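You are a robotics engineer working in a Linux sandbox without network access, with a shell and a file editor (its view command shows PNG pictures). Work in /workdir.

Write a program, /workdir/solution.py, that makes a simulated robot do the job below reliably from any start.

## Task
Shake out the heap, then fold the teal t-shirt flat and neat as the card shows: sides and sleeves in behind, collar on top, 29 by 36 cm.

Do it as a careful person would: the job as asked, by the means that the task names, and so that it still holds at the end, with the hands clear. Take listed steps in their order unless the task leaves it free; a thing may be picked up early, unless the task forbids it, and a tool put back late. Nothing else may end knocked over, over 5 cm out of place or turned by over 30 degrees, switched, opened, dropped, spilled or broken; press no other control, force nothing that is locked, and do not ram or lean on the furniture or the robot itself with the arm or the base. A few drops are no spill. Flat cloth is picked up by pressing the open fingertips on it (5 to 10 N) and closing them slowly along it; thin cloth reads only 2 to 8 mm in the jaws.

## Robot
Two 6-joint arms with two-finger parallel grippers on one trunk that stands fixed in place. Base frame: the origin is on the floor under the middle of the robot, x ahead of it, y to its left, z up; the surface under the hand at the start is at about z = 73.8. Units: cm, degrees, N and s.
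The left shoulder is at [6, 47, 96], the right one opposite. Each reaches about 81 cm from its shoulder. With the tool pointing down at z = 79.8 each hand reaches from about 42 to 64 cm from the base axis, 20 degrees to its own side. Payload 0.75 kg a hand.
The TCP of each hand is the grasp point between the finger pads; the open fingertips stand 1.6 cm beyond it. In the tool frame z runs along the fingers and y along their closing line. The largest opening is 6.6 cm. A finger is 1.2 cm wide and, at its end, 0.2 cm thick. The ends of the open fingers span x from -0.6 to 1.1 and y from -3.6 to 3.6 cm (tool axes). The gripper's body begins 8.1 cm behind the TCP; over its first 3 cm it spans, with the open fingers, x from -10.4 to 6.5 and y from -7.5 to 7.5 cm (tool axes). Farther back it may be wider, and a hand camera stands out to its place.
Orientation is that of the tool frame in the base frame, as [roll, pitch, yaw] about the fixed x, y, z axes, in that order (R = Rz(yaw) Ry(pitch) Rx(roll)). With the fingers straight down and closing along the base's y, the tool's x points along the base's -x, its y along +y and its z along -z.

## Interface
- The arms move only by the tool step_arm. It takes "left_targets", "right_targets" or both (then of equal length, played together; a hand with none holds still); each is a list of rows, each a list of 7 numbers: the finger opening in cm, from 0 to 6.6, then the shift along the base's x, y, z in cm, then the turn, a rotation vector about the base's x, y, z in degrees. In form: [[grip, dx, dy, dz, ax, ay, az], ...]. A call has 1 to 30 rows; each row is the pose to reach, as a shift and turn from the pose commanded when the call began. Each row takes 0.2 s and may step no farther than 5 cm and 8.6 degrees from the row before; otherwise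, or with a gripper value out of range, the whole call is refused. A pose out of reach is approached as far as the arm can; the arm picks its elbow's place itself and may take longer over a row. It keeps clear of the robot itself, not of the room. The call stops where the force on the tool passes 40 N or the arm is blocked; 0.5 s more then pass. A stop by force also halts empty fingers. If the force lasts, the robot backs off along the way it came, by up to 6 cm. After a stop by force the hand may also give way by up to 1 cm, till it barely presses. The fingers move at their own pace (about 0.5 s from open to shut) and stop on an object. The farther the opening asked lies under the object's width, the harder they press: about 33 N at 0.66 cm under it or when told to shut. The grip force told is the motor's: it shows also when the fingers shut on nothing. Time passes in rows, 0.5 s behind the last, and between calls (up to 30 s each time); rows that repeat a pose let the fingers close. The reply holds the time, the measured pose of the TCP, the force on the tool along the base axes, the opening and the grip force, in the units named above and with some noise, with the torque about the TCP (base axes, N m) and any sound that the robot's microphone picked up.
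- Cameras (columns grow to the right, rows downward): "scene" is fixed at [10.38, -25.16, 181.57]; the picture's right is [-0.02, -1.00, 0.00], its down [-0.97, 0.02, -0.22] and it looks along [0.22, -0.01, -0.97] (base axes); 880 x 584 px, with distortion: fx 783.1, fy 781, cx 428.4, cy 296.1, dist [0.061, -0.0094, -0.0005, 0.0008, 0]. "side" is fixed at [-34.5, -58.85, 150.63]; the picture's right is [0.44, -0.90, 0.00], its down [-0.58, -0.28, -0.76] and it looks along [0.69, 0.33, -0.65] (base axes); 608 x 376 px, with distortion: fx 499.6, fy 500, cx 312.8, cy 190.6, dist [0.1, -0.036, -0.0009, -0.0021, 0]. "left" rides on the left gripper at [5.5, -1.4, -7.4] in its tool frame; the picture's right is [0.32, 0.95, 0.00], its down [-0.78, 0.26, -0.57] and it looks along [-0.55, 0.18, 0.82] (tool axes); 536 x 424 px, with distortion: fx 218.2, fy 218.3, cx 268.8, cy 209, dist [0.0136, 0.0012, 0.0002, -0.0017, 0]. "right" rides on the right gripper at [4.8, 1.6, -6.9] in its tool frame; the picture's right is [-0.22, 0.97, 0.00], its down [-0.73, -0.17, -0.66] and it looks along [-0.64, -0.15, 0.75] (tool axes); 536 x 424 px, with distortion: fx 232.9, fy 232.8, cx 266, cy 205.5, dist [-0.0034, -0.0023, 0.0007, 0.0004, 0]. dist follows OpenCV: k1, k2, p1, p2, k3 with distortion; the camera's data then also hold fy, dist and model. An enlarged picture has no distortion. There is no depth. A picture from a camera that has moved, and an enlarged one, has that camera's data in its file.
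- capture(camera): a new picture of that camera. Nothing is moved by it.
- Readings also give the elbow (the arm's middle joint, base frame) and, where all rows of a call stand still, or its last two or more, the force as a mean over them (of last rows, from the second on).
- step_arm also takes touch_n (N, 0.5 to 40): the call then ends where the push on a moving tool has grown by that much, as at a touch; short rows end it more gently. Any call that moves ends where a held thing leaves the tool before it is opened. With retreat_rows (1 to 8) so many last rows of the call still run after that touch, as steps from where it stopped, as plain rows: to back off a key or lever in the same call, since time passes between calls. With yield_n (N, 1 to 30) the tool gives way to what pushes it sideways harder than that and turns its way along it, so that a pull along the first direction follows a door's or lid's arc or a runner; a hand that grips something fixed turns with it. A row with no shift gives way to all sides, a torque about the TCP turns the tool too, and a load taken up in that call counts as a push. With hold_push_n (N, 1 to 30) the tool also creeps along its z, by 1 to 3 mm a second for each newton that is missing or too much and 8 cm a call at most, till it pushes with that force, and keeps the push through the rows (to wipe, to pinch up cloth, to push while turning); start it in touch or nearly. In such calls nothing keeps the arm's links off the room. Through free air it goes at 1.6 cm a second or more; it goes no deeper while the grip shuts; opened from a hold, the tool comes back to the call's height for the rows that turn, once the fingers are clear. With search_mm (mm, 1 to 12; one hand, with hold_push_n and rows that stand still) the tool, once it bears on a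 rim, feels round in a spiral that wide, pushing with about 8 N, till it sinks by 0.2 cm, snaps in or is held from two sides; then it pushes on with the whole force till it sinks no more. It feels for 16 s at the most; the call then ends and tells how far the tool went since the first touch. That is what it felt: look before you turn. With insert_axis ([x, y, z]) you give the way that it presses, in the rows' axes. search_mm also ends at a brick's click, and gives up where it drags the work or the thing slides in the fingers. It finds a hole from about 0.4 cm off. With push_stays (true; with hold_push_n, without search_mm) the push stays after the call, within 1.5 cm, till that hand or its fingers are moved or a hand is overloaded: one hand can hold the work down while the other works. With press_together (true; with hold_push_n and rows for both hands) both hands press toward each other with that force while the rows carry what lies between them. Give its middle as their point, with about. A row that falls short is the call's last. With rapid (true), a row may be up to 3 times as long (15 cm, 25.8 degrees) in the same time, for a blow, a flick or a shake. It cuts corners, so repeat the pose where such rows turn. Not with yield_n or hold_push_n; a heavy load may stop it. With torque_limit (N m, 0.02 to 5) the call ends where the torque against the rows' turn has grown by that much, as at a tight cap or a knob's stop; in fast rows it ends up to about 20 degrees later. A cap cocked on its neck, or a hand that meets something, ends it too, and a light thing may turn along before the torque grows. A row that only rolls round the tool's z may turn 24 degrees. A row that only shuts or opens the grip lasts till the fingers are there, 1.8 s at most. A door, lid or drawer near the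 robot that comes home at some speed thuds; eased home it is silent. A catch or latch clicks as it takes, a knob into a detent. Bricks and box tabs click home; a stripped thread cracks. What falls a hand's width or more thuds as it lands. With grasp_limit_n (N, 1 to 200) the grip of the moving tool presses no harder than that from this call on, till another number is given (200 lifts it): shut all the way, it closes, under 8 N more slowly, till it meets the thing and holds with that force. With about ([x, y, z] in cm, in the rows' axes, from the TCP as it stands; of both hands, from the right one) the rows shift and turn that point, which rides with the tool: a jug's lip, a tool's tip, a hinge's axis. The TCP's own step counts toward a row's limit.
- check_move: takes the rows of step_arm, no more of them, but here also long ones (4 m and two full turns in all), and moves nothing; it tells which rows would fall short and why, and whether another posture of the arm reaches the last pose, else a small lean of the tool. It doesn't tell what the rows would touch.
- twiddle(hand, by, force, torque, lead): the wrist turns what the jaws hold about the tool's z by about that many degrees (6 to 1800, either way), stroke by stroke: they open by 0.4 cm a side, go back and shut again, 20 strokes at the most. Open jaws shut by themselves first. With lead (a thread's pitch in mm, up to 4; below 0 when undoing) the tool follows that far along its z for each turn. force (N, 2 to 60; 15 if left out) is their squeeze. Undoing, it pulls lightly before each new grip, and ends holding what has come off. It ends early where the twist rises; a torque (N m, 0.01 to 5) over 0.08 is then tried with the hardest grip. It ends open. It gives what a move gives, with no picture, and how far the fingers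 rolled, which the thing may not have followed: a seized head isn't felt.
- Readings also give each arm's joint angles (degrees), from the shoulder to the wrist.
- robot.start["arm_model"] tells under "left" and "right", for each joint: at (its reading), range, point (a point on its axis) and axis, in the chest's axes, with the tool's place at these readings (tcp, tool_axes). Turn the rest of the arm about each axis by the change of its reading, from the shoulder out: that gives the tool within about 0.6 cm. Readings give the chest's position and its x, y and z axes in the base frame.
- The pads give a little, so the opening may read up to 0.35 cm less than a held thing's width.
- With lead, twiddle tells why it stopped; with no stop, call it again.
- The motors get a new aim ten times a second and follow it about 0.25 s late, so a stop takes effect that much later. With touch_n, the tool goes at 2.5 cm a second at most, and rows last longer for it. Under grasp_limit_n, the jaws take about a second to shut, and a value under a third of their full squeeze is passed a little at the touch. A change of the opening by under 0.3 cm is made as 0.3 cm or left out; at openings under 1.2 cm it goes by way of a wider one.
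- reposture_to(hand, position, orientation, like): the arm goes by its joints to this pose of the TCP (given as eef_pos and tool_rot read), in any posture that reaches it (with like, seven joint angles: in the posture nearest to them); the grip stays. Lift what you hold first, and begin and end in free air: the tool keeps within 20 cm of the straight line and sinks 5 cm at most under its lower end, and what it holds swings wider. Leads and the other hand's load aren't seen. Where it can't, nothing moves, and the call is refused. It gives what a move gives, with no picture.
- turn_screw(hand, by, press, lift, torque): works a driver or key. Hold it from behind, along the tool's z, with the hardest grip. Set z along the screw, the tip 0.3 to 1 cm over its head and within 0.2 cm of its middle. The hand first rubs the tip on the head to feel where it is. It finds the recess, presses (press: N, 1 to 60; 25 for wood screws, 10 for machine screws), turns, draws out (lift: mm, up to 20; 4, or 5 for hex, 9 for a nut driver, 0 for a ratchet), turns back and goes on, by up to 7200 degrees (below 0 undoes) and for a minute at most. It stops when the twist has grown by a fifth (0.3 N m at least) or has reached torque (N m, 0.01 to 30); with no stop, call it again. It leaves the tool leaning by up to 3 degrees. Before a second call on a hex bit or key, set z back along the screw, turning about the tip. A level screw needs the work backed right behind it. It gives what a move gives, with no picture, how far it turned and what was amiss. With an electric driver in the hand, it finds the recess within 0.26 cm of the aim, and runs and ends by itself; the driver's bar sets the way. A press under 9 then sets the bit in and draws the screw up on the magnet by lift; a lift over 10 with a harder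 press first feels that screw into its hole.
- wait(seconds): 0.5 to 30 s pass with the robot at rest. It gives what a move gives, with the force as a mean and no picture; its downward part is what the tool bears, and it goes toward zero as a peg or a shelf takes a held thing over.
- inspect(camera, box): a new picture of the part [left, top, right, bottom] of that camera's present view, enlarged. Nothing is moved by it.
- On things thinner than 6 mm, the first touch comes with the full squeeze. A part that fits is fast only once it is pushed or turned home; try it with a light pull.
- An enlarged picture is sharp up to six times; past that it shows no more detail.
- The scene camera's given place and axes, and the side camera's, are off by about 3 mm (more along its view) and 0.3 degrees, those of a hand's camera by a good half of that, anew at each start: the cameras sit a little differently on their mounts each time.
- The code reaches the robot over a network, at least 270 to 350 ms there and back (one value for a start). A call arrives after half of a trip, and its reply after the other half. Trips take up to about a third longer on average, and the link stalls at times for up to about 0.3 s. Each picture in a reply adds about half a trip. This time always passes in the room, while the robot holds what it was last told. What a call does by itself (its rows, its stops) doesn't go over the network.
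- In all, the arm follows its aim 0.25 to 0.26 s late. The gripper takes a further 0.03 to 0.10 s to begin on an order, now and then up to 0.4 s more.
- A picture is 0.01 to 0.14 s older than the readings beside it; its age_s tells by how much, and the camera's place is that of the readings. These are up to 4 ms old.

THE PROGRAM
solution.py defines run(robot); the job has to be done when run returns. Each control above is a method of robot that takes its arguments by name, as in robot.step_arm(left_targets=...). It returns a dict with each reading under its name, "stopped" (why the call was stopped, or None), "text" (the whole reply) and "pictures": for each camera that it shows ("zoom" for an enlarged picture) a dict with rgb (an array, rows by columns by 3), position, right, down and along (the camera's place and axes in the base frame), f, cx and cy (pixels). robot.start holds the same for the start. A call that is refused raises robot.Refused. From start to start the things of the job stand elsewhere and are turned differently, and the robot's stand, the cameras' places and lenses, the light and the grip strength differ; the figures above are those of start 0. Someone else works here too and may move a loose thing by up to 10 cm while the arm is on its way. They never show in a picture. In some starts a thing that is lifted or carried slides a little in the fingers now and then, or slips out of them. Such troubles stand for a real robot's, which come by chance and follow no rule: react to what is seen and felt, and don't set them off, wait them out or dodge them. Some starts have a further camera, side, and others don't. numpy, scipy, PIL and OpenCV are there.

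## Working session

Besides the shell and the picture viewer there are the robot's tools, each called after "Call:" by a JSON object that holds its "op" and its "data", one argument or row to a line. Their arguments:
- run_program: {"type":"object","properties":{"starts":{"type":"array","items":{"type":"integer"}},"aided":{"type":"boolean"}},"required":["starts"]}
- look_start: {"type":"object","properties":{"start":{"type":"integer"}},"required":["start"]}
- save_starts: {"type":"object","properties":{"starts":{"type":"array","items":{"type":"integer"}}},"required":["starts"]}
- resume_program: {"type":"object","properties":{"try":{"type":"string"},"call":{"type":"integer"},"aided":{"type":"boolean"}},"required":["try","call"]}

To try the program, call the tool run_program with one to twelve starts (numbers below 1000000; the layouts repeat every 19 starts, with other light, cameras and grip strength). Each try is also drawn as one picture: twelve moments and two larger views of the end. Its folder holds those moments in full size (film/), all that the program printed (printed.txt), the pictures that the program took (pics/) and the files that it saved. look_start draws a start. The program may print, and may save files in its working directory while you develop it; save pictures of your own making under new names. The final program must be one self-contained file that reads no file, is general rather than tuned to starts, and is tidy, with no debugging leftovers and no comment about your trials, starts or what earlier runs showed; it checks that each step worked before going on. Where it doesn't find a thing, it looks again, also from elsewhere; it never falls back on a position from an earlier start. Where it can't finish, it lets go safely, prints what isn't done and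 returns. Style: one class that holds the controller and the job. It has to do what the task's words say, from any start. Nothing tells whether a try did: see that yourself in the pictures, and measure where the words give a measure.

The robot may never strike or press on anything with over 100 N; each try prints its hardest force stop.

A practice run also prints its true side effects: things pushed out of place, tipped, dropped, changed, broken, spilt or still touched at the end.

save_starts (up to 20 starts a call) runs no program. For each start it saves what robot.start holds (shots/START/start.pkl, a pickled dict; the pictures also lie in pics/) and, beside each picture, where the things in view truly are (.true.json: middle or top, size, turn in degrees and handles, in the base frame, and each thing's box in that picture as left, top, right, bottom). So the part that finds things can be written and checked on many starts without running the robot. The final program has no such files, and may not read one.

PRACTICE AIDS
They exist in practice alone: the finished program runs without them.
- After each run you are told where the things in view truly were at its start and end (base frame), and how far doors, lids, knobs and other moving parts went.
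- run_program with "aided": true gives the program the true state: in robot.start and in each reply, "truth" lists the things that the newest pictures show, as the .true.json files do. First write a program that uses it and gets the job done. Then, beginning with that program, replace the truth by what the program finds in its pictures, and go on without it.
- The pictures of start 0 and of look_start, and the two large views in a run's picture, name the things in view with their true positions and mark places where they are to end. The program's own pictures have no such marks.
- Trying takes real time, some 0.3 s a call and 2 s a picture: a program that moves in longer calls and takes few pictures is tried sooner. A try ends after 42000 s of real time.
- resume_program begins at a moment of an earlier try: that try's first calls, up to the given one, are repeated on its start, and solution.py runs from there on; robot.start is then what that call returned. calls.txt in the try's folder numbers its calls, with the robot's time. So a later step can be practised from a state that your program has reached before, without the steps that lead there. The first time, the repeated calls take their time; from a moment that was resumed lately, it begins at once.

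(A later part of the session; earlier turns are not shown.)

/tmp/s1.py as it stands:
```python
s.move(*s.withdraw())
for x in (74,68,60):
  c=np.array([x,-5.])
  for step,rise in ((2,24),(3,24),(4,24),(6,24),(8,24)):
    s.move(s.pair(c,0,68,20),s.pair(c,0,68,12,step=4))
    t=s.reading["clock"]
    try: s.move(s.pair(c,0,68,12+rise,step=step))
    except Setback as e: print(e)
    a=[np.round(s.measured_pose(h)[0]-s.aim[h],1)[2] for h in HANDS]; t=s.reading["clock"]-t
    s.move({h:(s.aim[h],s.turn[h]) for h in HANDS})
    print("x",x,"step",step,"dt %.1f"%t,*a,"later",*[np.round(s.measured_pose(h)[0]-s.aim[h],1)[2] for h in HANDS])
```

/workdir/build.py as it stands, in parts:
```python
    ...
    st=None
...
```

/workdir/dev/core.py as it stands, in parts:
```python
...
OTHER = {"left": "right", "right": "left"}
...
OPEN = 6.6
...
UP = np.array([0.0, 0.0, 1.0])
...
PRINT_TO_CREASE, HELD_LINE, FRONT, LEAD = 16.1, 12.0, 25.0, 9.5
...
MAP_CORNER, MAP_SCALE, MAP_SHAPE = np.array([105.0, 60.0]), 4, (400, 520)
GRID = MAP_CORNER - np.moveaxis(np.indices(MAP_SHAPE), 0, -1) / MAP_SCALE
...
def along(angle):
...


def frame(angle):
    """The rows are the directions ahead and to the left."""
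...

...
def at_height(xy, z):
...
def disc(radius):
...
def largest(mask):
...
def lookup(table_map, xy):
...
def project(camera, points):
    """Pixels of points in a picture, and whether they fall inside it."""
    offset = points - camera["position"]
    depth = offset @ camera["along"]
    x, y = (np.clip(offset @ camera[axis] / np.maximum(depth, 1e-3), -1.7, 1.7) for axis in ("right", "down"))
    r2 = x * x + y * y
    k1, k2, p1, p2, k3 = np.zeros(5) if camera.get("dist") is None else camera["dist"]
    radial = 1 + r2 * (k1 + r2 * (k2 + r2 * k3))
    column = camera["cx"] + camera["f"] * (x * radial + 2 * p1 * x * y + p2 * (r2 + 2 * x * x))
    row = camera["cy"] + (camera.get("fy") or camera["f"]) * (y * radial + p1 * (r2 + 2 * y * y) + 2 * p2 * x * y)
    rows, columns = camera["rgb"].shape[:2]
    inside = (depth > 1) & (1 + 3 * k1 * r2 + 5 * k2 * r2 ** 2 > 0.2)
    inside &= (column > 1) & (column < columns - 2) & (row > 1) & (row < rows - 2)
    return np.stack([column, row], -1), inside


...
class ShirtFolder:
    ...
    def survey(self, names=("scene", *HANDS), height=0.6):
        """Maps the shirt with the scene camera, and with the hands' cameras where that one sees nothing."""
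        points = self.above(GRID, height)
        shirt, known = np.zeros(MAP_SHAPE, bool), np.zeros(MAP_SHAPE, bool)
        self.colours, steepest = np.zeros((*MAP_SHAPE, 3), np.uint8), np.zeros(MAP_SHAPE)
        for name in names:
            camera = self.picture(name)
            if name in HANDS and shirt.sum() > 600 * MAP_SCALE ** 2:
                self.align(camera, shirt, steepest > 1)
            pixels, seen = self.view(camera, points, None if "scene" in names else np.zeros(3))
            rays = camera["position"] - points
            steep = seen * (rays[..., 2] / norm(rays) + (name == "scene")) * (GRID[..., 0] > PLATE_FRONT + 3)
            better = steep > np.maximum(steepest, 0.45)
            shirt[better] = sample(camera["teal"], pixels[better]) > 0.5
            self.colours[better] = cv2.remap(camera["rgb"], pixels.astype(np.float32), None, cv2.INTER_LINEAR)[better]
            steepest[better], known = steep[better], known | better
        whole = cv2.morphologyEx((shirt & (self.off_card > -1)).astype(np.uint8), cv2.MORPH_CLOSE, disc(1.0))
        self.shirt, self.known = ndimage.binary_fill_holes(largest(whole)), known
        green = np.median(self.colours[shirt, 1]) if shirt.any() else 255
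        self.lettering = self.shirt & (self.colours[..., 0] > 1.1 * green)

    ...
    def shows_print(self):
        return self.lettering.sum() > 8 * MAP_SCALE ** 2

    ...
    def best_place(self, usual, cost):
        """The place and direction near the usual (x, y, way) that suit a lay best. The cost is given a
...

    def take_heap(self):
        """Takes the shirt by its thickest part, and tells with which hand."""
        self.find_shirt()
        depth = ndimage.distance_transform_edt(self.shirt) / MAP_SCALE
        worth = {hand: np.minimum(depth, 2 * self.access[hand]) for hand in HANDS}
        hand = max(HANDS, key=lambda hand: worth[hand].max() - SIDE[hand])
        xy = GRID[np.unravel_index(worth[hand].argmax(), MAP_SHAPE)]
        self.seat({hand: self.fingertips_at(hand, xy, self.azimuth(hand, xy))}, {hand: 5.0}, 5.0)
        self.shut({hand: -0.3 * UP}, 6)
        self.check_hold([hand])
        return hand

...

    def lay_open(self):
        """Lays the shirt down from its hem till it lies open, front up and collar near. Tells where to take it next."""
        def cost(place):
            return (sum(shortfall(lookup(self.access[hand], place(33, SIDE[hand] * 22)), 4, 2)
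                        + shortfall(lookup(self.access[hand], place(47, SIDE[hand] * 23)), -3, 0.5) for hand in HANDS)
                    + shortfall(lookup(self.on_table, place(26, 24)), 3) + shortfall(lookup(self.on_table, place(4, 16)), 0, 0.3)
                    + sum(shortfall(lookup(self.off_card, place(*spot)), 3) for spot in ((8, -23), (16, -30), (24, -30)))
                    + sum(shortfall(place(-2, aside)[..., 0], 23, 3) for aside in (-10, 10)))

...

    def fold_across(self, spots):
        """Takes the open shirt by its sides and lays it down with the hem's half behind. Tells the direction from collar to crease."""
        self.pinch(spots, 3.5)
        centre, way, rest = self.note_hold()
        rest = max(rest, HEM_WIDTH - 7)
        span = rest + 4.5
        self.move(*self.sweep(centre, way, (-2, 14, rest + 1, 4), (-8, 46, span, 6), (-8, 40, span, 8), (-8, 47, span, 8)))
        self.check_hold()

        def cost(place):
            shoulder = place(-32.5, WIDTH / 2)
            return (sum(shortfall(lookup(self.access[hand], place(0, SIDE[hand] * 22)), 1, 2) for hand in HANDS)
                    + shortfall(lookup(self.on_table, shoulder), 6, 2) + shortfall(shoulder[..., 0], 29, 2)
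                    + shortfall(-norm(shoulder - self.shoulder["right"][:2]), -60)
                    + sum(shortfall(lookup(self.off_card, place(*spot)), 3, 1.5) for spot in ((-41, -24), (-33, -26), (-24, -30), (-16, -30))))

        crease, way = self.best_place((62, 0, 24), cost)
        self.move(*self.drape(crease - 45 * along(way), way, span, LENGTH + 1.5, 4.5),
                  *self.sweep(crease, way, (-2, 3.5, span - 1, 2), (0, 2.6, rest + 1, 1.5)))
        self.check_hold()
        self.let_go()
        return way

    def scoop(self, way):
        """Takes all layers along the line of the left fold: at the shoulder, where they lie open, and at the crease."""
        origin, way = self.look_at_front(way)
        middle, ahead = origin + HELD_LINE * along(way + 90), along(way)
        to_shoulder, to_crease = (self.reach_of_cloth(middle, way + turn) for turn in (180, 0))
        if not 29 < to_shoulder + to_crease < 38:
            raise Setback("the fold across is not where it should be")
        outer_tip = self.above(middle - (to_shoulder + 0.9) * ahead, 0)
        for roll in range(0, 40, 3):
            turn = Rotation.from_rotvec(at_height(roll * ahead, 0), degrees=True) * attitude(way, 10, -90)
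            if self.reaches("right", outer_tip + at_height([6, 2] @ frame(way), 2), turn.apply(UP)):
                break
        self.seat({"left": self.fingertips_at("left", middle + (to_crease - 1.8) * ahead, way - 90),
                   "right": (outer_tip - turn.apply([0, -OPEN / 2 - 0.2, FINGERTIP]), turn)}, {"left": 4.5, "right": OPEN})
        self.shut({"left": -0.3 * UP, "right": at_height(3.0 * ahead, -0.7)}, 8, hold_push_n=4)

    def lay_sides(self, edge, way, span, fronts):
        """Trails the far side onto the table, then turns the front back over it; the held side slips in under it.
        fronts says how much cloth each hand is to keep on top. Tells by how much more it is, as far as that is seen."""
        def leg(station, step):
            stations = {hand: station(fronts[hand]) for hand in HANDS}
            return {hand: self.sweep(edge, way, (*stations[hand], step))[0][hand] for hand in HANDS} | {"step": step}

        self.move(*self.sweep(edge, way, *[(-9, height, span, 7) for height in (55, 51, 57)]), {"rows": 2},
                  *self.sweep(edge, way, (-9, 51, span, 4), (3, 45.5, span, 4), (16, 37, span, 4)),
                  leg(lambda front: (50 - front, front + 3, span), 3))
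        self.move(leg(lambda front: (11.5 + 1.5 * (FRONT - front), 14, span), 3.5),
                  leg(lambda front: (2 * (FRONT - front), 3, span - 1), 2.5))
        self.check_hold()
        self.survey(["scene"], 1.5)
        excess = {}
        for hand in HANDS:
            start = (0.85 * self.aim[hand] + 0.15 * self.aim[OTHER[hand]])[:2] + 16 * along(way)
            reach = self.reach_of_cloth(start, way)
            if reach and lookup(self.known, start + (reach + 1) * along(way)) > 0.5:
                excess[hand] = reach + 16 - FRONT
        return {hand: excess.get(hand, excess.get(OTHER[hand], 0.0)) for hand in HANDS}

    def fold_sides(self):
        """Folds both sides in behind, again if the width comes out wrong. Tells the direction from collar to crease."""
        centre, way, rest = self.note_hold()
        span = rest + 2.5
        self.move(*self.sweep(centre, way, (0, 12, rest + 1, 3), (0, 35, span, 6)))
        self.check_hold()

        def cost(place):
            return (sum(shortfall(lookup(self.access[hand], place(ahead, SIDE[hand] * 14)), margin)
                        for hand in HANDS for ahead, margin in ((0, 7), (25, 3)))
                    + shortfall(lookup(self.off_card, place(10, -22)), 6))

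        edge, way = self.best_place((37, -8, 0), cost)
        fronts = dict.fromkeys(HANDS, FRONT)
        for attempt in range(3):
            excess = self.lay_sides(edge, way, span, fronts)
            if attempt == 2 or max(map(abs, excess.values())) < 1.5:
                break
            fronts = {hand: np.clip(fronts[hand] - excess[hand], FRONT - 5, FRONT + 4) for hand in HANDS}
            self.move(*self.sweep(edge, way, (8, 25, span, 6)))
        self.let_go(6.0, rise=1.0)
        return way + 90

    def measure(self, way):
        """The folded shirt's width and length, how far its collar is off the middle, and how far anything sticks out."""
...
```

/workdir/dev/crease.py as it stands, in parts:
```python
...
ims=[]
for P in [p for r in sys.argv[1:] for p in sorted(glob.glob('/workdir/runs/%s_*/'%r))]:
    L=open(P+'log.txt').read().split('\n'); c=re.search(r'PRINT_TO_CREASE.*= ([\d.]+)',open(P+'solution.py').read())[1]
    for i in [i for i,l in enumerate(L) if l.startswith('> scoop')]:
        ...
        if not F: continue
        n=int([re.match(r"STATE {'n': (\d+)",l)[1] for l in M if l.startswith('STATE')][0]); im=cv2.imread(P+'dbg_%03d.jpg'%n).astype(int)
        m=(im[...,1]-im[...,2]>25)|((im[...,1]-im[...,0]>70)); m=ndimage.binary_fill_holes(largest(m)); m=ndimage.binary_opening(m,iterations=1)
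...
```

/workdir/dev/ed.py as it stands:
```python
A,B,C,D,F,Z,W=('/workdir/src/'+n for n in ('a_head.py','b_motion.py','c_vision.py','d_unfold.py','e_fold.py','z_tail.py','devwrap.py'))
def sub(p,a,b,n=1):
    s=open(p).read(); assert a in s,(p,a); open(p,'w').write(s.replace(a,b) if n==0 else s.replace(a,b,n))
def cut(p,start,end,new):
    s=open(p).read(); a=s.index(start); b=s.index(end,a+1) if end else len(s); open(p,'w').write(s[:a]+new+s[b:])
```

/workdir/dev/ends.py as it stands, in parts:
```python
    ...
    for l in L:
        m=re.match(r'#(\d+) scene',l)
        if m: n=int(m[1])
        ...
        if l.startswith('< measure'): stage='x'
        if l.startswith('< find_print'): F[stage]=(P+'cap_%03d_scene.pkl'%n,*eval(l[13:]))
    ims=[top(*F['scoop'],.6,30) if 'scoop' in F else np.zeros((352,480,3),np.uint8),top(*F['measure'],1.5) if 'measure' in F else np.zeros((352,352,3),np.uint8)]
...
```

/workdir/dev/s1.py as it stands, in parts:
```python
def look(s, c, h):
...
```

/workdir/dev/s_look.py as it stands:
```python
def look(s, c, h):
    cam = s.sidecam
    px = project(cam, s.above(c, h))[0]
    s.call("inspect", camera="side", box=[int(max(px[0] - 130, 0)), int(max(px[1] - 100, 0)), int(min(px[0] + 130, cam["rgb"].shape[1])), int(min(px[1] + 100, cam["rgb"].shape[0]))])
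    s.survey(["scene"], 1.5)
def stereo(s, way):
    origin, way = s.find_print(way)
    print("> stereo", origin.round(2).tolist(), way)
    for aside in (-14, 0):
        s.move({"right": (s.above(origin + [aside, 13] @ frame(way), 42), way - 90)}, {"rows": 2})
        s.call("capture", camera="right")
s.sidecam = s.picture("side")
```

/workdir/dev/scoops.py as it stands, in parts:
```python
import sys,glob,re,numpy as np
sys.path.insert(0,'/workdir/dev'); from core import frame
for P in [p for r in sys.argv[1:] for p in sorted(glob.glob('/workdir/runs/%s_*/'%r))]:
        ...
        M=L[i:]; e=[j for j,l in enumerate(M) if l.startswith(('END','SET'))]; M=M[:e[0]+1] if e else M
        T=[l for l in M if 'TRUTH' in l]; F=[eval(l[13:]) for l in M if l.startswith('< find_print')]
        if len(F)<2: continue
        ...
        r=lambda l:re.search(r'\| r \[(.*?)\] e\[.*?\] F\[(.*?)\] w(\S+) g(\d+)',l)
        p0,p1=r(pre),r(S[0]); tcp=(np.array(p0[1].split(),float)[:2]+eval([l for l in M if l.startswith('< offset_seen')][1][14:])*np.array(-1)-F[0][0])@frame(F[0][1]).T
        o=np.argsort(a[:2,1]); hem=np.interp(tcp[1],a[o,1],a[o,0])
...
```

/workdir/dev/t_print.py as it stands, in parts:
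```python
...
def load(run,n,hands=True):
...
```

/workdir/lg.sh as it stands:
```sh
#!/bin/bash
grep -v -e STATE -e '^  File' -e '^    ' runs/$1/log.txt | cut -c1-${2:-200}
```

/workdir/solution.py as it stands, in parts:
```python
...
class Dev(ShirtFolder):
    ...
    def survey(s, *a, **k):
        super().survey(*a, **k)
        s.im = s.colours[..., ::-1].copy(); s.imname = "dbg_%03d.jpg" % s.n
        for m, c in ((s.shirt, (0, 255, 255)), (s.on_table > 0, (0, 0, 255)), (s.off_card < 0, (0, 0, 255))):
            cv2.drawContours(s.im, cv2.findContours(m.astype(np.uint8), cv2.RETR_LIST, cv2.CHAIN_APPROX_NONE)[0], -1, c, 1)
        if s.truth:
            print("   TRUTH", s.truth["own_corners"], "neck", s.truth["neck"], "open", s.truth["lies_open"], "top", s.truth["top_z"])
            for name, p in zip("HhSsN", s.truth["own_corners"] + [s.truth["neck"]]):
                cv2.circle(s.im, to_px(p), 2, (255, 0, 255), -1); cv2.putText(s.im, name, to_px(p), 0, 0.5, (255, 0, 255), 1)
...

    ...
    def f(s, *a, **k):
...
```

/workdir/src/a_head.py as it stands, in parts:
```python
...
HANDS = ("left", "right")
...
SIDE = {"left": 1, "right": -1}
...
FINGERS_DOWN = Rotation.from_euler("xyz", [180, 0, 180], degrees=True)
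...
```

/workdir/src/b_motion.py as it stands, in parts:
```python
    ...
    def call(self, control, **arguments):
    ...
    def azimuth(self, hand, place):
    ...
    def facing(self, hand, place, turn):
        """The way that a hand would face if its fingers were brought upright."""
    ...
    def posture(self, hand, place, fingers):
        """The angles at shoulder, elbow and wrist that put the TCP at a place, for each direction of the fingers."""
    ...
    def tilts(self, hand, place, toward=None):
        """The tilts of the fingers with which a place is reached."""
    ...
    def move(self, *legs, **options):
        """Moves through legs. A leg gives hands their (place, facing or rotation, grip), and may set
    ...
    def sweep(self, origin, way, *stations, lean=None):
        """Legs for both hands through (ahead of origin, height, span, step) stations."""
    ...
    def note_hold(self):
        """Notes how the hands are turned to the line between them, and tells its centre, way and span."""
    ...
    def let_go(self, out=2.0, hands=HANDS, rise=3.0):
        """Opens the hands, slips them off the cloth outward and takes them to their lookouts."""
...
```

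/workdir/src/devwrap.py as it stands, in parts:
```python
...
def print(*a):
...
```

View /workdir/view/a.png

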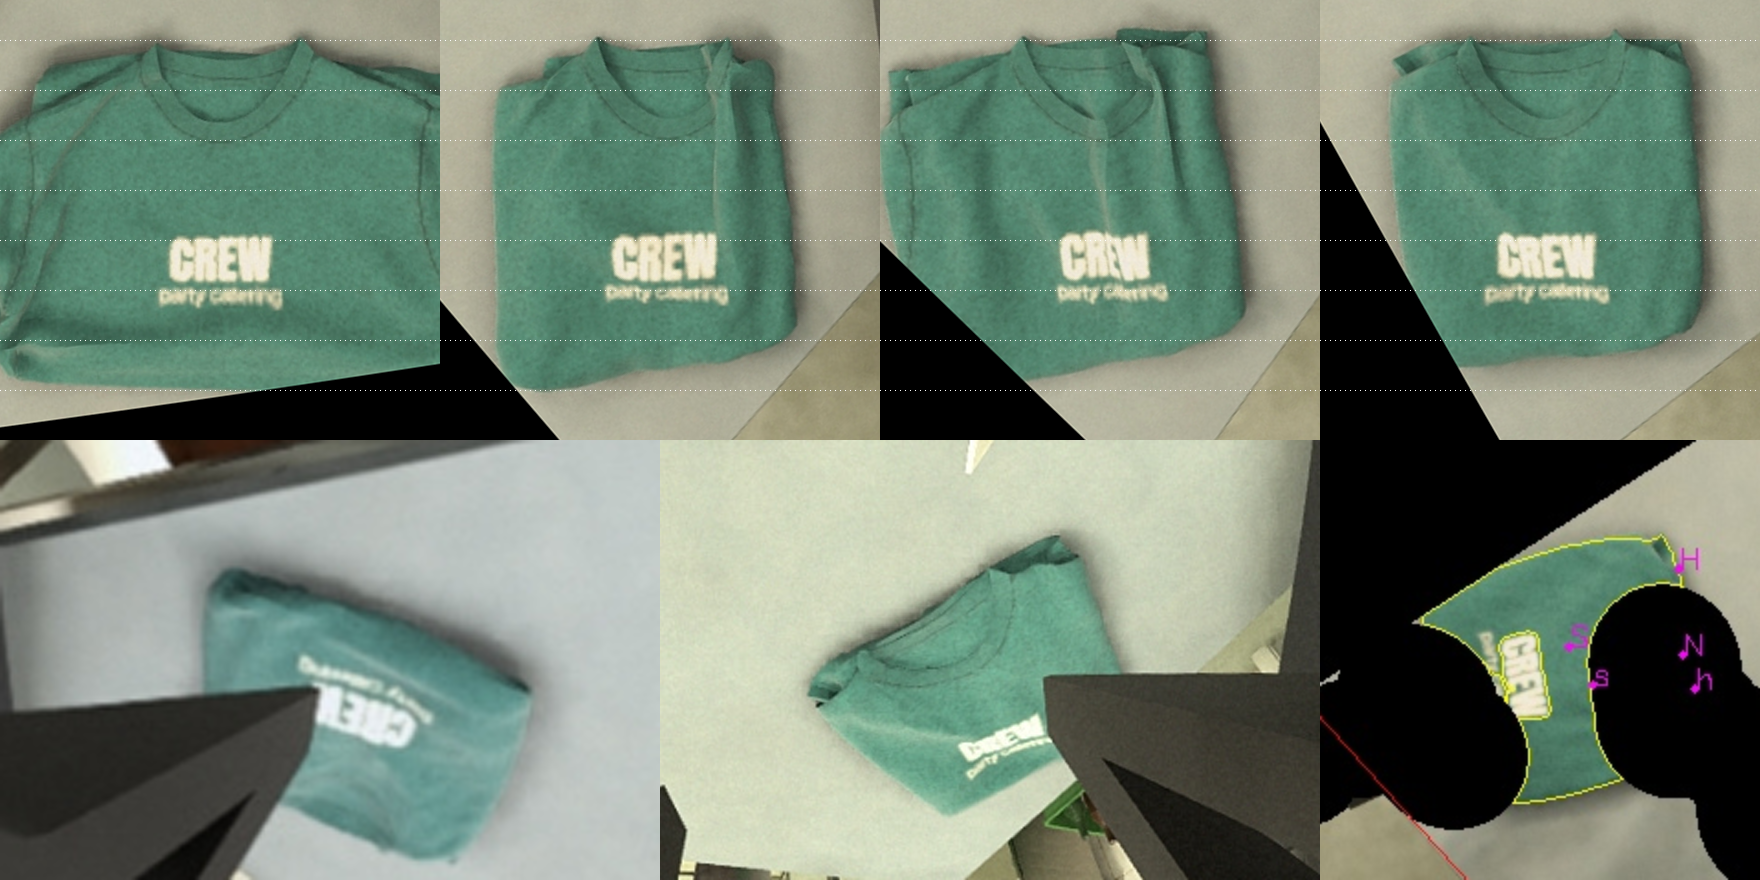

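```bash
cd /workdir && python3 - <<'E'
import sys; sys.path.insert(0,'dev')
from ed import *
sub(C,'''        self.shirt, self.known = ndimage.binary_fill_holes(largest(whole)), known
''','''        hidden = ~known & (cv2.dilate(whole, disc(6)) > 0)
        self.shirt, self.known = largest(ndimage.binary_fill_holes(largest(whole) | hidden) & known), known
''')
sub(C,"self.lettering.sum() > 8 *","self.lettering.sum() > 25 *")
cut(F,"            start = (0.85 * self.aim","        return {hand: excess",'''            line = (0.85 * self.aim[hand] + 0.15 * self.aim[OTHER[hand]])[:2] + steps[:, None] * along(way)
            bare = lookup(self.known & ~self.shirt, line) > 0.5
            if bare.any():
                excess[hand] = steps[bare.argmax()] - FRONT
''')
sub(F,"        excess = {}\n","        excess, steps = {}, np.arange(FRONT - 8, FRONT + 10, 0.1)\n")
sub(F,"(to_crease - 1.8) * ahead","(to_crease - 1.2) * ahead"); sub(F,'{"left": 4.5, "right": OPEN}','{"left": 5.0, "right": OPEN}')
sub(F,'{"left": -0.3 * UP, "right": at_height(3.0','{"left": at_height(-2.4 * ahead, -0.5), "right": at_height(3.0')
sub(F,"best_place((37, -8, 0), cost)","best_place((35, -9, -4), cost)"); sub(F,"((0, 7), (25, 3))","((0, 5), (25, 0))")
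E
python3 build.py dev dev/s1.py 035_start8 98 && python3 dev/mock2.py 039_start8 98 | head; grep lay_sides /tmp/mock/log.txt
cat > dev/parcel.py <<'E'
"""parcel.py RUNNO...: rectified parcels with 29x36 box"""
import sys,pickle,glob,re; sys.path.insert(0,'/workdir/dev')
from core import *
def cap(f):
    rd,truth,st,cam=pickle.load(open(f,'rb')); cam['rgb']=cv2.imdecode(cam['rgb'],1)
    for k in ("position","right","down","along"): cam[k]=np.asarray(cam[k],float)
    return st,cam,truth
def top(f,o,w,h,b):
    st,cam,tr=cap(f); g=o+np.moveaxis(np.mgrid[-24:21:.125,-b:b:.125],0,-1)@frame(w)
    return cv2.remap(cam['rgb'],project(cam,at_height(g,st['table']+h))[0].astype(np.float32),None,cv2.INTER_CUBIC)
out=[]
for P in [p for r in sys.argv[1:] for p in sorted(glob.glob('/workdir/runs/%s*/'%r),key=lambda p:int(p.split('start')[-1][:-1]))]:
    F={}; stage=None
    for l in open(P+'log.txt'):
        m=re.match(r'#(\d+) scene',l)
        if m: n=int(m[1])
        if l.startswith('> ') and l.split()[1] in('scoop','measure','fold_across','lay_open','fold_sides','take_heap'): stage=l.split()[1]
        if l.startswith('< find_print'): F[stage]=(P+'cap_%03d_scene.pkl'%n,*eval(l[13:]))
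        if l.startswith('END') and 'scoop' in F:
            a,b=top(*F['scoop'],.8,30),top(*F['measure'],2.3,21); cv2.rectangle(b,(52,32),(284,320),(0,0,255),1)
            v=np.hstack([a,b]); cv2.putText(v,P.split('/')[-2]+' '+l.strip()[:44],(3,16),0,.55,(0,0,0),3); cv2.putText(v,P.split('/')[-2]+' '+l.strip()[:44],(3,16),0,.55,(0,255,255),1); out.append(v)
while len(out)%2: out.append(out[0]*0)
cv2.imwrite('/workdir/view/a.png',np.vstack([np.hstack(out[i:i+2]) for i in range(0,len(out),2)]))
E
cat > show.sh <<'E'
#!/bin/bash
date; python3 dev/scoops.py $@; for r in $@; do grep -h -e '^[<>] lay_sides' -e '!!' runs/${r}_*/log.txt | cut -c1-200; done; python3 dev/parcel.py $@
E
```

```text
END [30.7 33.   0.5  0.3] 4.6
> lay_sides [35.0, -9.0] -4.0 24.67 {'left': 25.0, 'right': 25.0}
< lay_sides {'left': 4.9, 'right': -5.4}
> lay_sides [35.0, -9.0] -4.0 24.67 {'left': 20.1, 'right': 29.0}
< lay_sides {'left': -3.5, 'right': -3.5}
> lay_sides [35.0, -9.0] -4.0 24.67 {'left': 23.6, 'right': 29.0}
< lay_sides {'left': 2.5, 'right': 2.5}
```

Call:
{"op": "resume_program", "data": {
  "try": "035_start8",
  "call": 98,
  "aided": true
}}

```text
start 8: the program ran to its end; ended at 272 s after 25 calls; force stops 0; side effects: none; picture: runs/040_start8/film.png
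truly, at the start (base frame, cm): teal t-shirt middle [36.6, -7.2, 77.5], its own corners (two of the hem, then the upper outer ends) [[29.8, -0.7, 73.5], [38.7, -6.8, 73.2], [21.9, -9.5, 74.2], [36.6, 1.9, 73.2]], the middle of its top edge [41.4, -17.6, 73.5], 12% lying open; folding card middle [32.0, -56.7, 82.9], turned -118.0 degrees
truly, at the end (base frame, cm): teal t-shirt middle [44.1, -7.1, 74.5], its own corners (two of the hem, then the upper outer ends) [[50.1, -26.1, 73.2], [35.8, -21.9, 74.3], [45.7, -9.7, 74.1], [42.1, -10.0, 73.2]], the middle of its top edge [41.5, -22.9, 74.1], 28% lying open; folding card middle [32.0, -56.7, 82.9], turned -118.0 degrees
END [31.2 32.8 -0.3  0.8] 5.1
```

```bash
cd /workdir && ./show.sh 040
```

```text
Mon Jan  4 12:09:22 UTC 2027
040_start8   hem-tcp   0.4 neck -17.9  1.0| z 74.9>74.6 Fz  5.4> 6.6 w 0.80 g15 >0.55 | hem before -14.0 -15.7 after -20.0 -18.7 top0 77.2 END [31.2 32.8 -0.3  0.8] 5.1
> lay_sides [35.0, -9.0] -4.0 25.68 {'left': 25.0, 'right': 25.0}
< lay_sides {'left': 1.1, 'right': 0.3}
```

View /workdir/view/a.png

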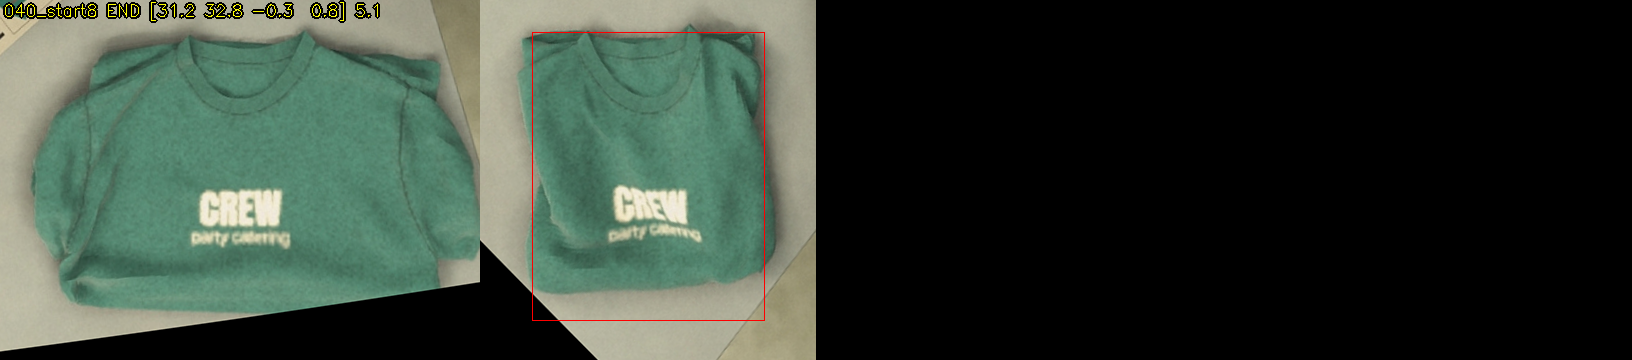

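```bash
cd /workdir && python3 dev/endv.py 040_start8; ./lg.sh 040_start8 185 | grep step_arm | tail -9
```

```text
#110 step_arm 16/91 t=247.5 | l [57.4 5.6 77.1] e[-1.2 0.3 -2.8] F[2.3 -3.0 -1.5] w0.40 g33 | r [37.4 -5.3 78.0] e[-0.3 -0.6 -1.5] F[1.6 1.4 -1.6] w0.65 g11
#111 step_arm 11/101 t=248.5 | r [37.4 -5.4 78.0] e[-0.3 -0.6 -1.5] F[1.2 1.6 -2.5] w0.65 g11
#112 step_arm 12/113 t=249.6 | r [37.4 -5.4 78.0] e[-0.3 -0.6 -1.5] F[1.4 1.4 -3.3] w0.65 g11
#113 step_arm 17/130 t=251.1 | r [37.3 -5.4 78.0] e[-0.4 -0.7 -1.6] F[0.1 0.6 -2.9] w0.62 g17
#114 step_arm 11/141 t=252.1 | r [37.4 -5.3 78.1] e[-0.3 -0.6 -1.4] F[2.0 3.1 -1.9] w0.57 g33
#115 step_arm 29/170 t=255.2 | l [58.8 4.8 104.8] e[-0.9 -1.0 -3.3] F[2.9 -3.2 1.0] w0.40 g33 | r [37.2 -5.2 106.3] e[0.6 0.1 -1.8] F[1.4 0.5 -2.2] w0.55 g33
#116 step_arm 52/221 t=261.1 | l [59.8 1.9 99.5] e[-1.0 -0.2 -1.6] F[-3.8 3.4 -1.6] w0.35 g33 | r [58.8 -23.5 100.8] e[-0.3 0.1 -0.3] F[-3.7 -1.5 -1.5] w0.55 g33
#117 step_arm 38/259 t=264.5 | l [36.2 3.5 76.0] e[0.3 0.1 -0.1] F[4.5 -1.9 9.3] w0.35 g33 | r [34.4 -21.4 76.6] e[0.3 -0.1 0.5] F[0.9 0.5 1.3] w0.55 g33
#119 step_arm 36/301 t=269.4 | l [47.3 43.8 116.4] e[-0.7 -0.2 -0.7] F[-3.4 0.3 -2.2] w6.60 g0 | r [48.3 -52.0 117.2] e[0.3 -0.0 0.1] F[-3.9 1.2 -2.4] w6.60 g0
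```

View /workdir/view/a.png

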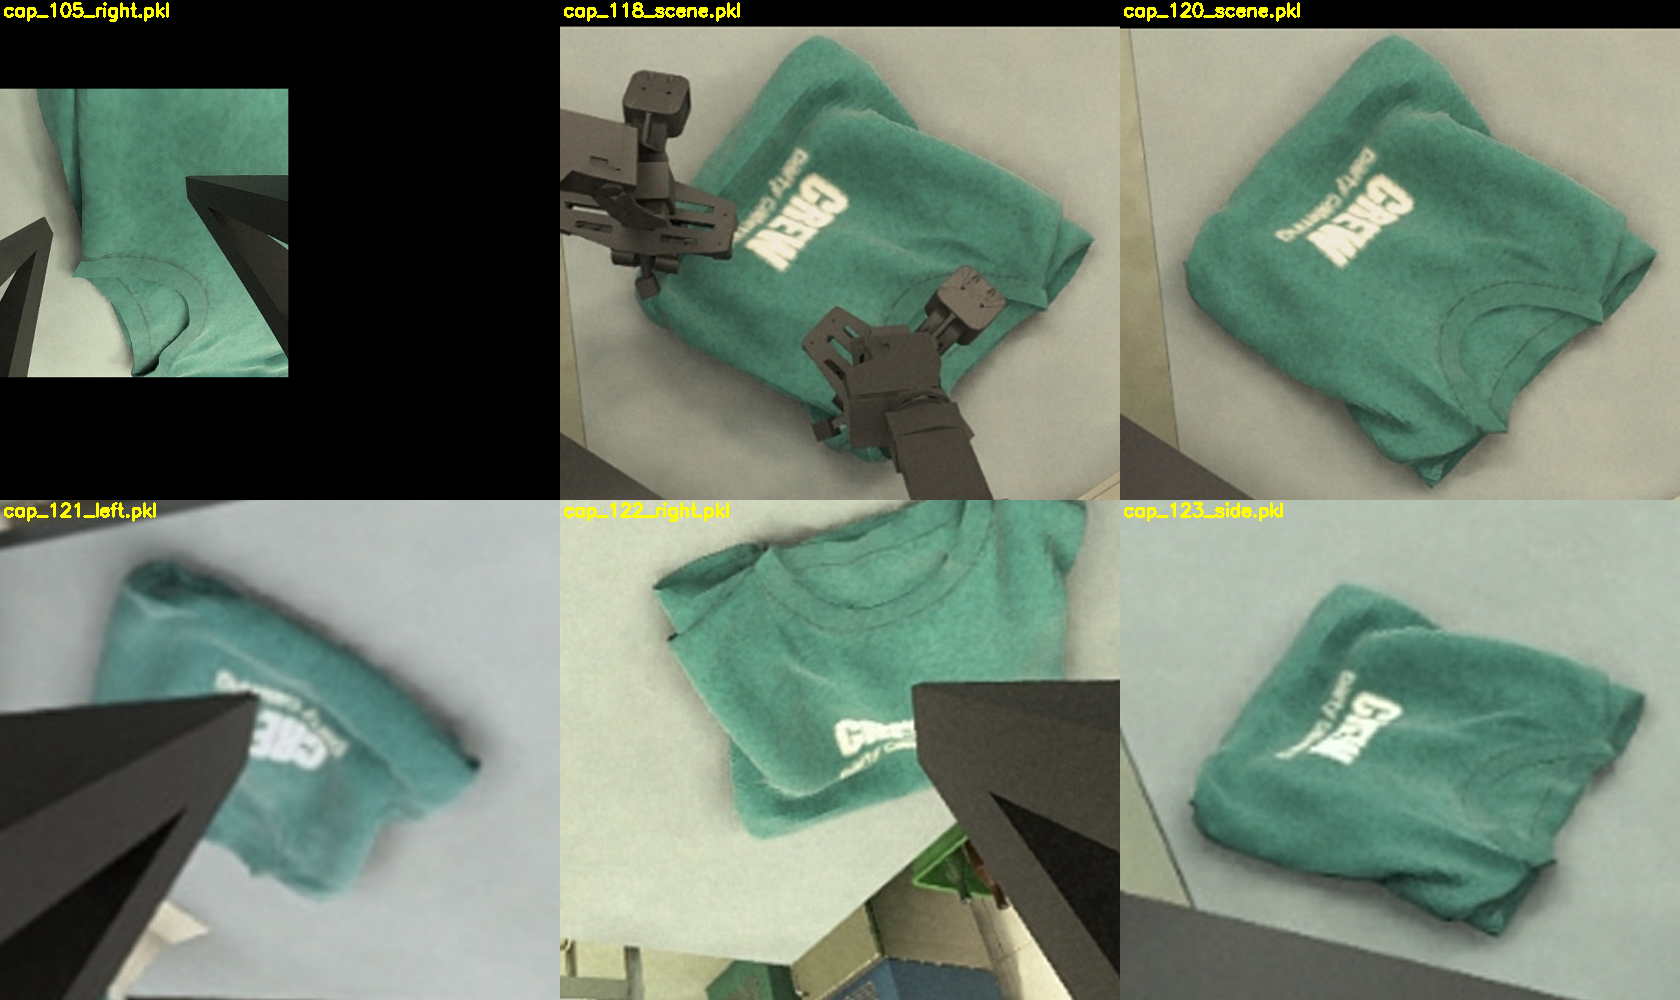

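```bash
cd /workdir && python3 - <<'E'
import sys; sys.path.insert(0,'dev')
from ed import *
sub(F,"(to_crease - 1.2) * ahead, way - 90)","(to_crease - 1.4) * ahead, way)"); sub(F,'{"left": 5.0, "right": OPEN}','{"left": 4.0, "right": OPEN}')
sub(F,'{"left": at_height(-2.4 * ahead, -0.5), "right"','{"left": -0.4 * UP, "right"')
E
cat dev/s_look.py - > dev/s1.py <<'E'
s.scoop(22.0)
print("  left", s.facing("left", s.aim["left"], s.turn["left"]), s.turn["left"].apply(UP))
way = s.fold_sides()
print("END", np.round(s.measure(way), 1), round(s.truth["top_z"] - s.table, 1))
s.call("capture", camera="side")
E
python3 build.py dev dev/s1.py 035_start8 98 && python3 dev/mock2.py 040_start8 98 | head; grep -e lay_sides -e '  left' /tmp/mock/log.txt
```

```text
END [31.2 32.8 -0.3  0.8] 5.1
  left -36.57928656552146 [ 0.495466   -0.36544835 -0.78801075]
> lay_sides [35.0, -9.0] -4.0 27.04 {'left': 25.0, 'right': 25.0}
< lay_sides {'left': 1.1, 'right': 0.5}
```

```bash
cd /workdir && cat > dev/openl.py <<'E'
import sys,glob,re; sys.path.insert(0,'/workdir/dev')
from core import *
ims=[]
for P in [p for r in sys.argv[1:] for p in sorted(glob.glob('/workdir/runs/%s_*/'%r))]:
    L=open(P+'log.txt').read().split('\n'); c=float(re.search(r'PRINT_TO_CREASE.*= ([\d.]+)',open(P+'solution.py').read())[1])
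    for i in [i for i,l in enumerate(L) if l.startswith('> scoop')]:
        M=L[i:i+9]; F=[eval(l[13:]) for l in M if l.startswith('< find_print')]
        if not F: continue
        st=lambda M:[int(re.match(r"STATE {'n': (\d+)",l)[1]) for l in M if l.startswith('STATE')]
        im=cv2.imread(P+'dbg_%03d.jpg'%st(M)[0]).astype(int)
        m=(im[...,1]-im[...,2]>25)|((im[...,1]-im[...,0]>70)); m=ndimage.binary_fill_holes(largest(m)); m=ndimage.binary_opening(m,iterations=1)
        o,w=F[0]; pts=(GRID[m]-o)@frame(w).T; f=lambda a:pts[abs(pts[:,1]-a)<1,0].max()-c
        G=[eval(l[13:]) for l in L[:i] if l.startswith('< find_print')]
        if not G: continue
        o,w=G[-1]; im=cv2.imread(P+'dbg_%03d.jpg'%st(L[:i])[-1]); off=[np.array(eval(l[14:]))@along(w) for l in L[:i] if l.startswith('< offset_seen')][-2:]
        j=max(k for k in range(i) if L[k].startswith('> pinch')); sh=[l for l in L[j:i] if re.search(r'w0\.',l)][0]
        tcp=[(np.array(re.search(r'\| %s \[(.*?)\]'%h,sh)[1].split()[:2],float)-o)@along(w)-c for h in 'rl']
        print('%-12s err R %4.1f L %4.1f | offset R %4.1f L %4.1f | tcp R %4.1f L %4.1f'%(P.split('/')[-2],f(-12),f(12),off[1],off[0],*tcp),re.findall(r'w0\.\d+',sh),[l for l in L[j:i] if 'best_place' in l][0][13:])
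        g=o+np.moveaxis(np.mgrid[-24:36:.2,-36:36:.2],0,-1)@frame(w); v=cv2.remap(im,((MAP_CORNER-g)*4)[...,::-1].astype(np.float32),None,cv2.INTER_LINEAR); v[120::50,::4]=255; cv2.putText(v,P.split('/')[-2]+' %.1f %.1f'%(f(-12),f(12)),(3,14),0,.5,(0,0,255),2); ims.append(v)
while len(ims)%5: ims.append(ims[0]*0)
cv2.imwrite('/workdir/view/a.png',np.vstack([np.hstack(ims[i:i+5]) for i in range(0,len(ims),5)]))
E
python3 dev/openl.py 031 032 033 035
```

```text
031_start0   err R  0.1 L  0.9 | offset R -0.3 L -0.0 | tcp R -0.3 L  0.7 ['w0.47', 'w0.55'] [[65.0, -4.0], 20.0]
032_start0   err R  0.7 L  1.5 | offset R -0.1 L -0.0 | tcp R -0.1 L  0.8 ['w0.55', 'w0.20'] [[65.0, -4.0], 20.0]
033_start12  err R -3.3 L -2.6 | offset R  0.1 L  0.0 | tcp R  0.0 L  0.4 ['w0.55', 'w0.19'] [[63.0, -3.0], 16.0]
033_start15  err R -1.8 L -0.1 | offset R  0.3 L  0.2 | tcp R -0.1 L -0.2 ['w0.00', 'w0.61'] [[65.0, -4.0], 20.0]
033_start3   err R -1.7 L -0.2 | offset R -0.5 L -0.1 | tcp R -0.5 L  0.4 ['w0.30', 'w0.19'] [[65.0, -4.0], 20.0]
033_start5   err R -1.6 L  0.9 | offset R  0.3 L  0.6 | tcp R -0.8 L  1.8 ['w0.62', 'w0.22'] [[64.0, -3.0], 18.0]
033_start7   err R -0.3 L -1.4 | offset R  0.0 L -0.2 | tcp R  1.2 L -0.8 ['w0.18', 'w0.30'] [[64.0, -1.0], 22.0]
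033_start9   err R -1.7 L -0.7 | offset R -0.0 L  0.4 | tcp R -0.1 L  0.4 ['w0.33', 'w0.20'] [[64.0, -3.0], 20.0]
035_start0   err R  0.2 L  2.0 | offset R -0.4 L  0.6 | tcp R -0.9 L  1.2 ['w0.30', 'w0.20'] [[65.0, -4.0], 20.0]
035_start13  err R -3.1 L -1.8 | offset R -1.2 L -0.4 | tcp R -1.1 L  0.9 ['w0.39', 'w0.00'] [[65.0, -4.0], 20.0]
035_start2   err R -1.7 L -1.0 | offset R  0.8 L -0.2 | tcp R  2.7 L -1.3 ['w0.23', 'w0.46'] [[65.0, -3.0], 20.0]
035_start35  err R -2.0 L -0.9 | offset R -0.7 L  0.1 | tcp R  0.1 L  1.0 ['w0.20', 'w0.00'] [[64.0, -3.0], 20.0]
035_start4   err R  0.3 L  3.0 | offset R -0.2 L -0.7 | tcp R -1.4 L  0.3 ['w0.26', 'w0.27'] [[65.0, -4.0], 20.0]
035_start6   err R 14.3 L -0.8 | offset R  0.2 L  0.2 | tcp R  0.5 L  0.0 ['w0.27', 'w0.22'] [[64.0, -11.0], 28.0]
035_start8   err R -1.0 L -0.7 | offset R -0.1 L  0.1 | tcp R  0.5 L  0.1 ['w0.20', 'w0.25'] [[65.0, -3.0], 20.0]
```

View /workdir/view/a.png

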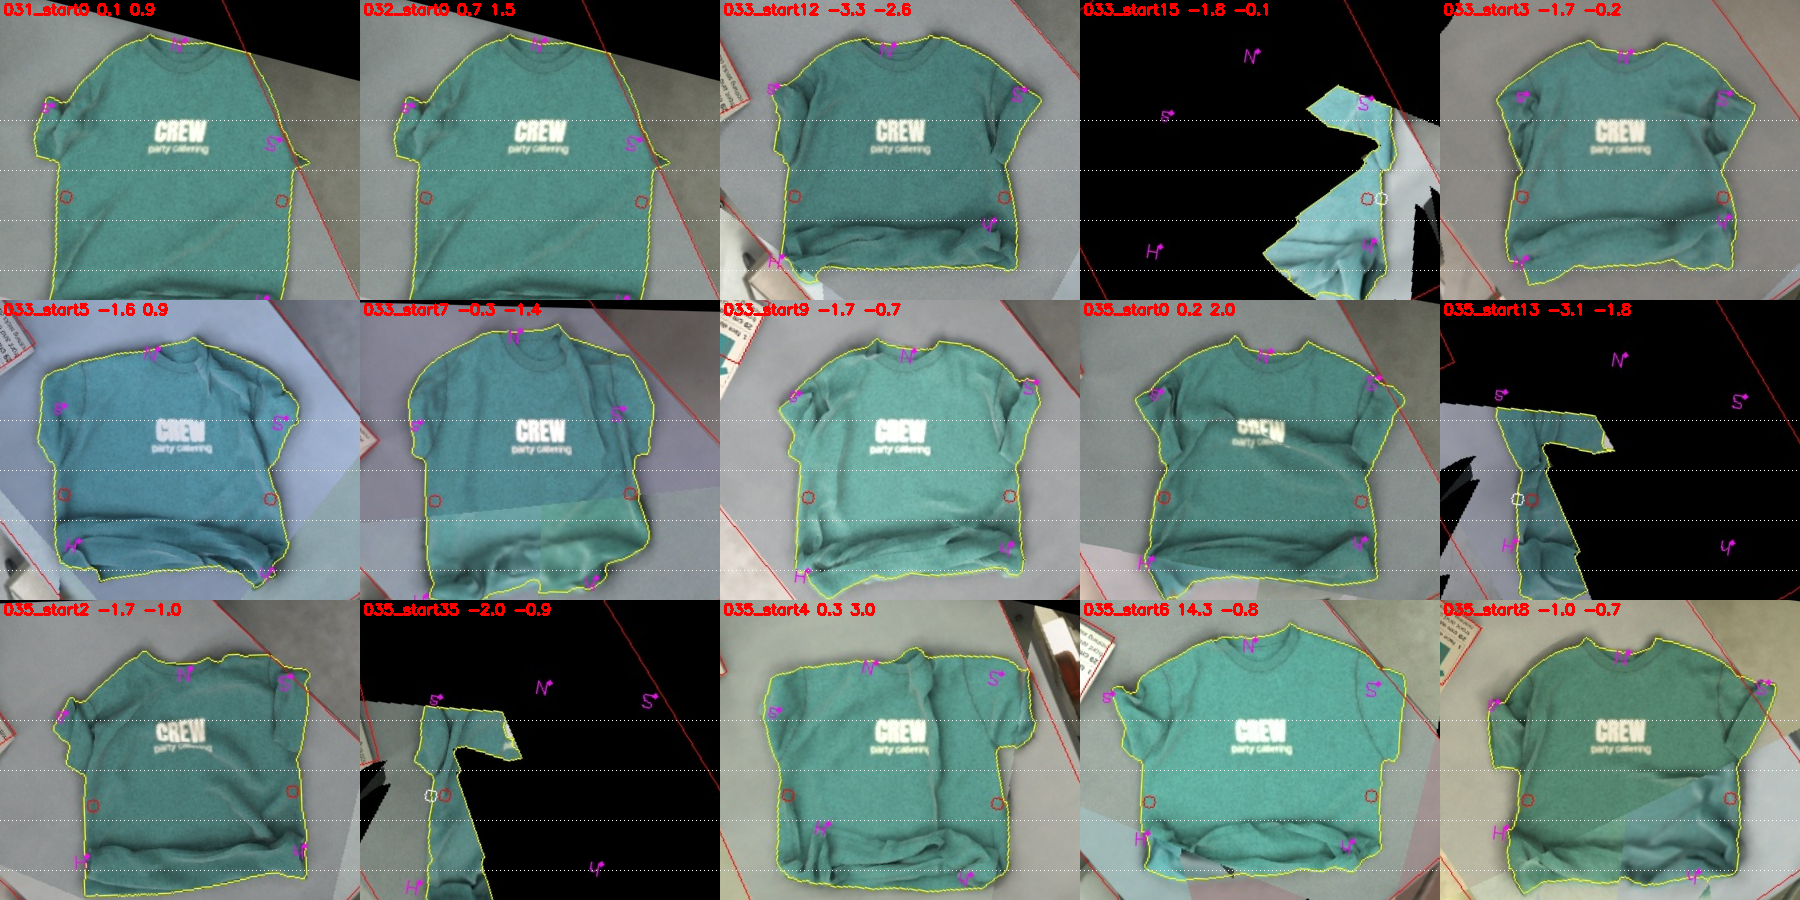

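```bash
cd /workdir && python3 - <<'E'
import sys; sys.path.insert(0,'dev')
from ed import *
sub(F,"(to_crease - 1.4) * ahead, way)","(to_crease - 1.1) * ahead, way - 90)"); sub(F,'{"left": 4.0, "right": OPEN}','{"left": 3.8, "right": OPEN}')
E
cat dev/s_look.py - > dev/s1.py <<'E'
s.scoop(22.0)
centre, way, rest = s.note_hold(); span = rest + 2.5
s.move(*s.sweep(centre, way, (0, 12, rest + 1, 3), (0, 35, span, 6)))
edge, way = np.array([35.0, -9.0]), -4.0
s.move(*s.sweep(edge, way, *[(8, h, span, 7) for h in (55, 51, 57)]), {"rows": 2})
print("> hang"); look(s, edge + [8, 0], 36)
plain = s.pair
def pair(centre, way, span, height, lean=None, **leg):
    leg = plain(centre, way, span, height, **leg)
    for h in HANDS:
        p, f = leg[h]; az = s.azimuth(h, p); t = s.tilts(h, p)[0]
        best = None
        for pitch in range(0, 100, 3):
            R = Rotation.from_euler("Z", way, degrees=True) * Rotation.from_euler("YX", [-pitch, -SIDE[h] * np.interp(height, [3, 14], [25, 55])], degrees=True) * FINGERS_DOWN
            a, b, c = s.posture(h, p, R.apply(UP))
            if a < 79 and b > 26 and 17 < abs(c) < 120: break
        print("  ", h, p.round(), pitch, round(c)); leg[h] = p, R
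    return leg
s.pair = pair; span += 1.5
s.move(s.pair(edge + 8 * along(way), way, span, 57, rows=5), *s.sweep(edge, way, *[(8, h, span, 7) for h in (51, 57)]), {"rows": 2})
print("> hang"); look(s, edge + [8, 0], 36)
s.lay_sides(edge, way, span, dict.fromkeys(HANDS, FRONT))
print("> hang"); look(s, edge + [8, 0], 3)
s.let_go(6.0, rise=1.0)
print("END", np.round(s.measure(way + 90), 1), round(s.truth["top_z"] - s.table, 1))
s.call("capture", camera="side")
E
python3 build.py dev dev/s1.py 035_start8 98 && python3 dev/mock2.py 040_start8 98 | head; grep -e lay_sides -e '^   [lr]' /tmp/mock/log.txt | tr '\n' ';'
```

```text
END [31.2 32.8 -0.3  0.8] 5.1
   left [ 44.   5. 130.] 42 64;   right [ 42. -24. 130.] 0 99;   left [ 44.   5. 124.] 18 74;   right [ 42. -24. 124.] 0 90;   left [ 44.   5. 130.] 42 64;   right [ 42. -24. 130.] 0 99;> lay_sides [35.0, -9.0] -4.0 28.93 {'left': 25.0, 'right': 25.0};   left [ 27.   6. 128.] 0 76;   right [ 25. -23. 128.] 0 86;   left [ 27.   6. 124.] 0 69;   right [ 25. -23. 124.] 0 81;   left [ 27.   6. 130.] 0 80;   right [ 25. -23. 130.] 0 89;   left [ 27.   6. 124.] 0 69;   right [ 25. -23. 124.] 0 81;   left [ 39.   5. 119.] 0 72;   right [ 37. -24. 119.] 0 80;   left [ 52.   4. 110.] 6 73;   right [ 50. -25. 110.] 0 78;   left [ 61.   4. 101.] 30 54;   right [ 59. -25. 101.] 0 77;   left [ 61.   4. 101.] 30 54;   right [ 59. -25. 101.] 0 77;   left [47.  5. 87.] 0 52;   right [ 45. -24.  87.] 0 57;   left [47.  5. 87.] 0 52;   right [ 45. -24.  87.] 0 57;   left [36.  5. 76.] 0 33;   right [ 34. -23.  76.] 0 25;   left [36.  5. 76.] 0 33;   right [ 34. -23.  76.] 0 25;< lay_sides {'left': 0.1, 'right': -1.6};
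```

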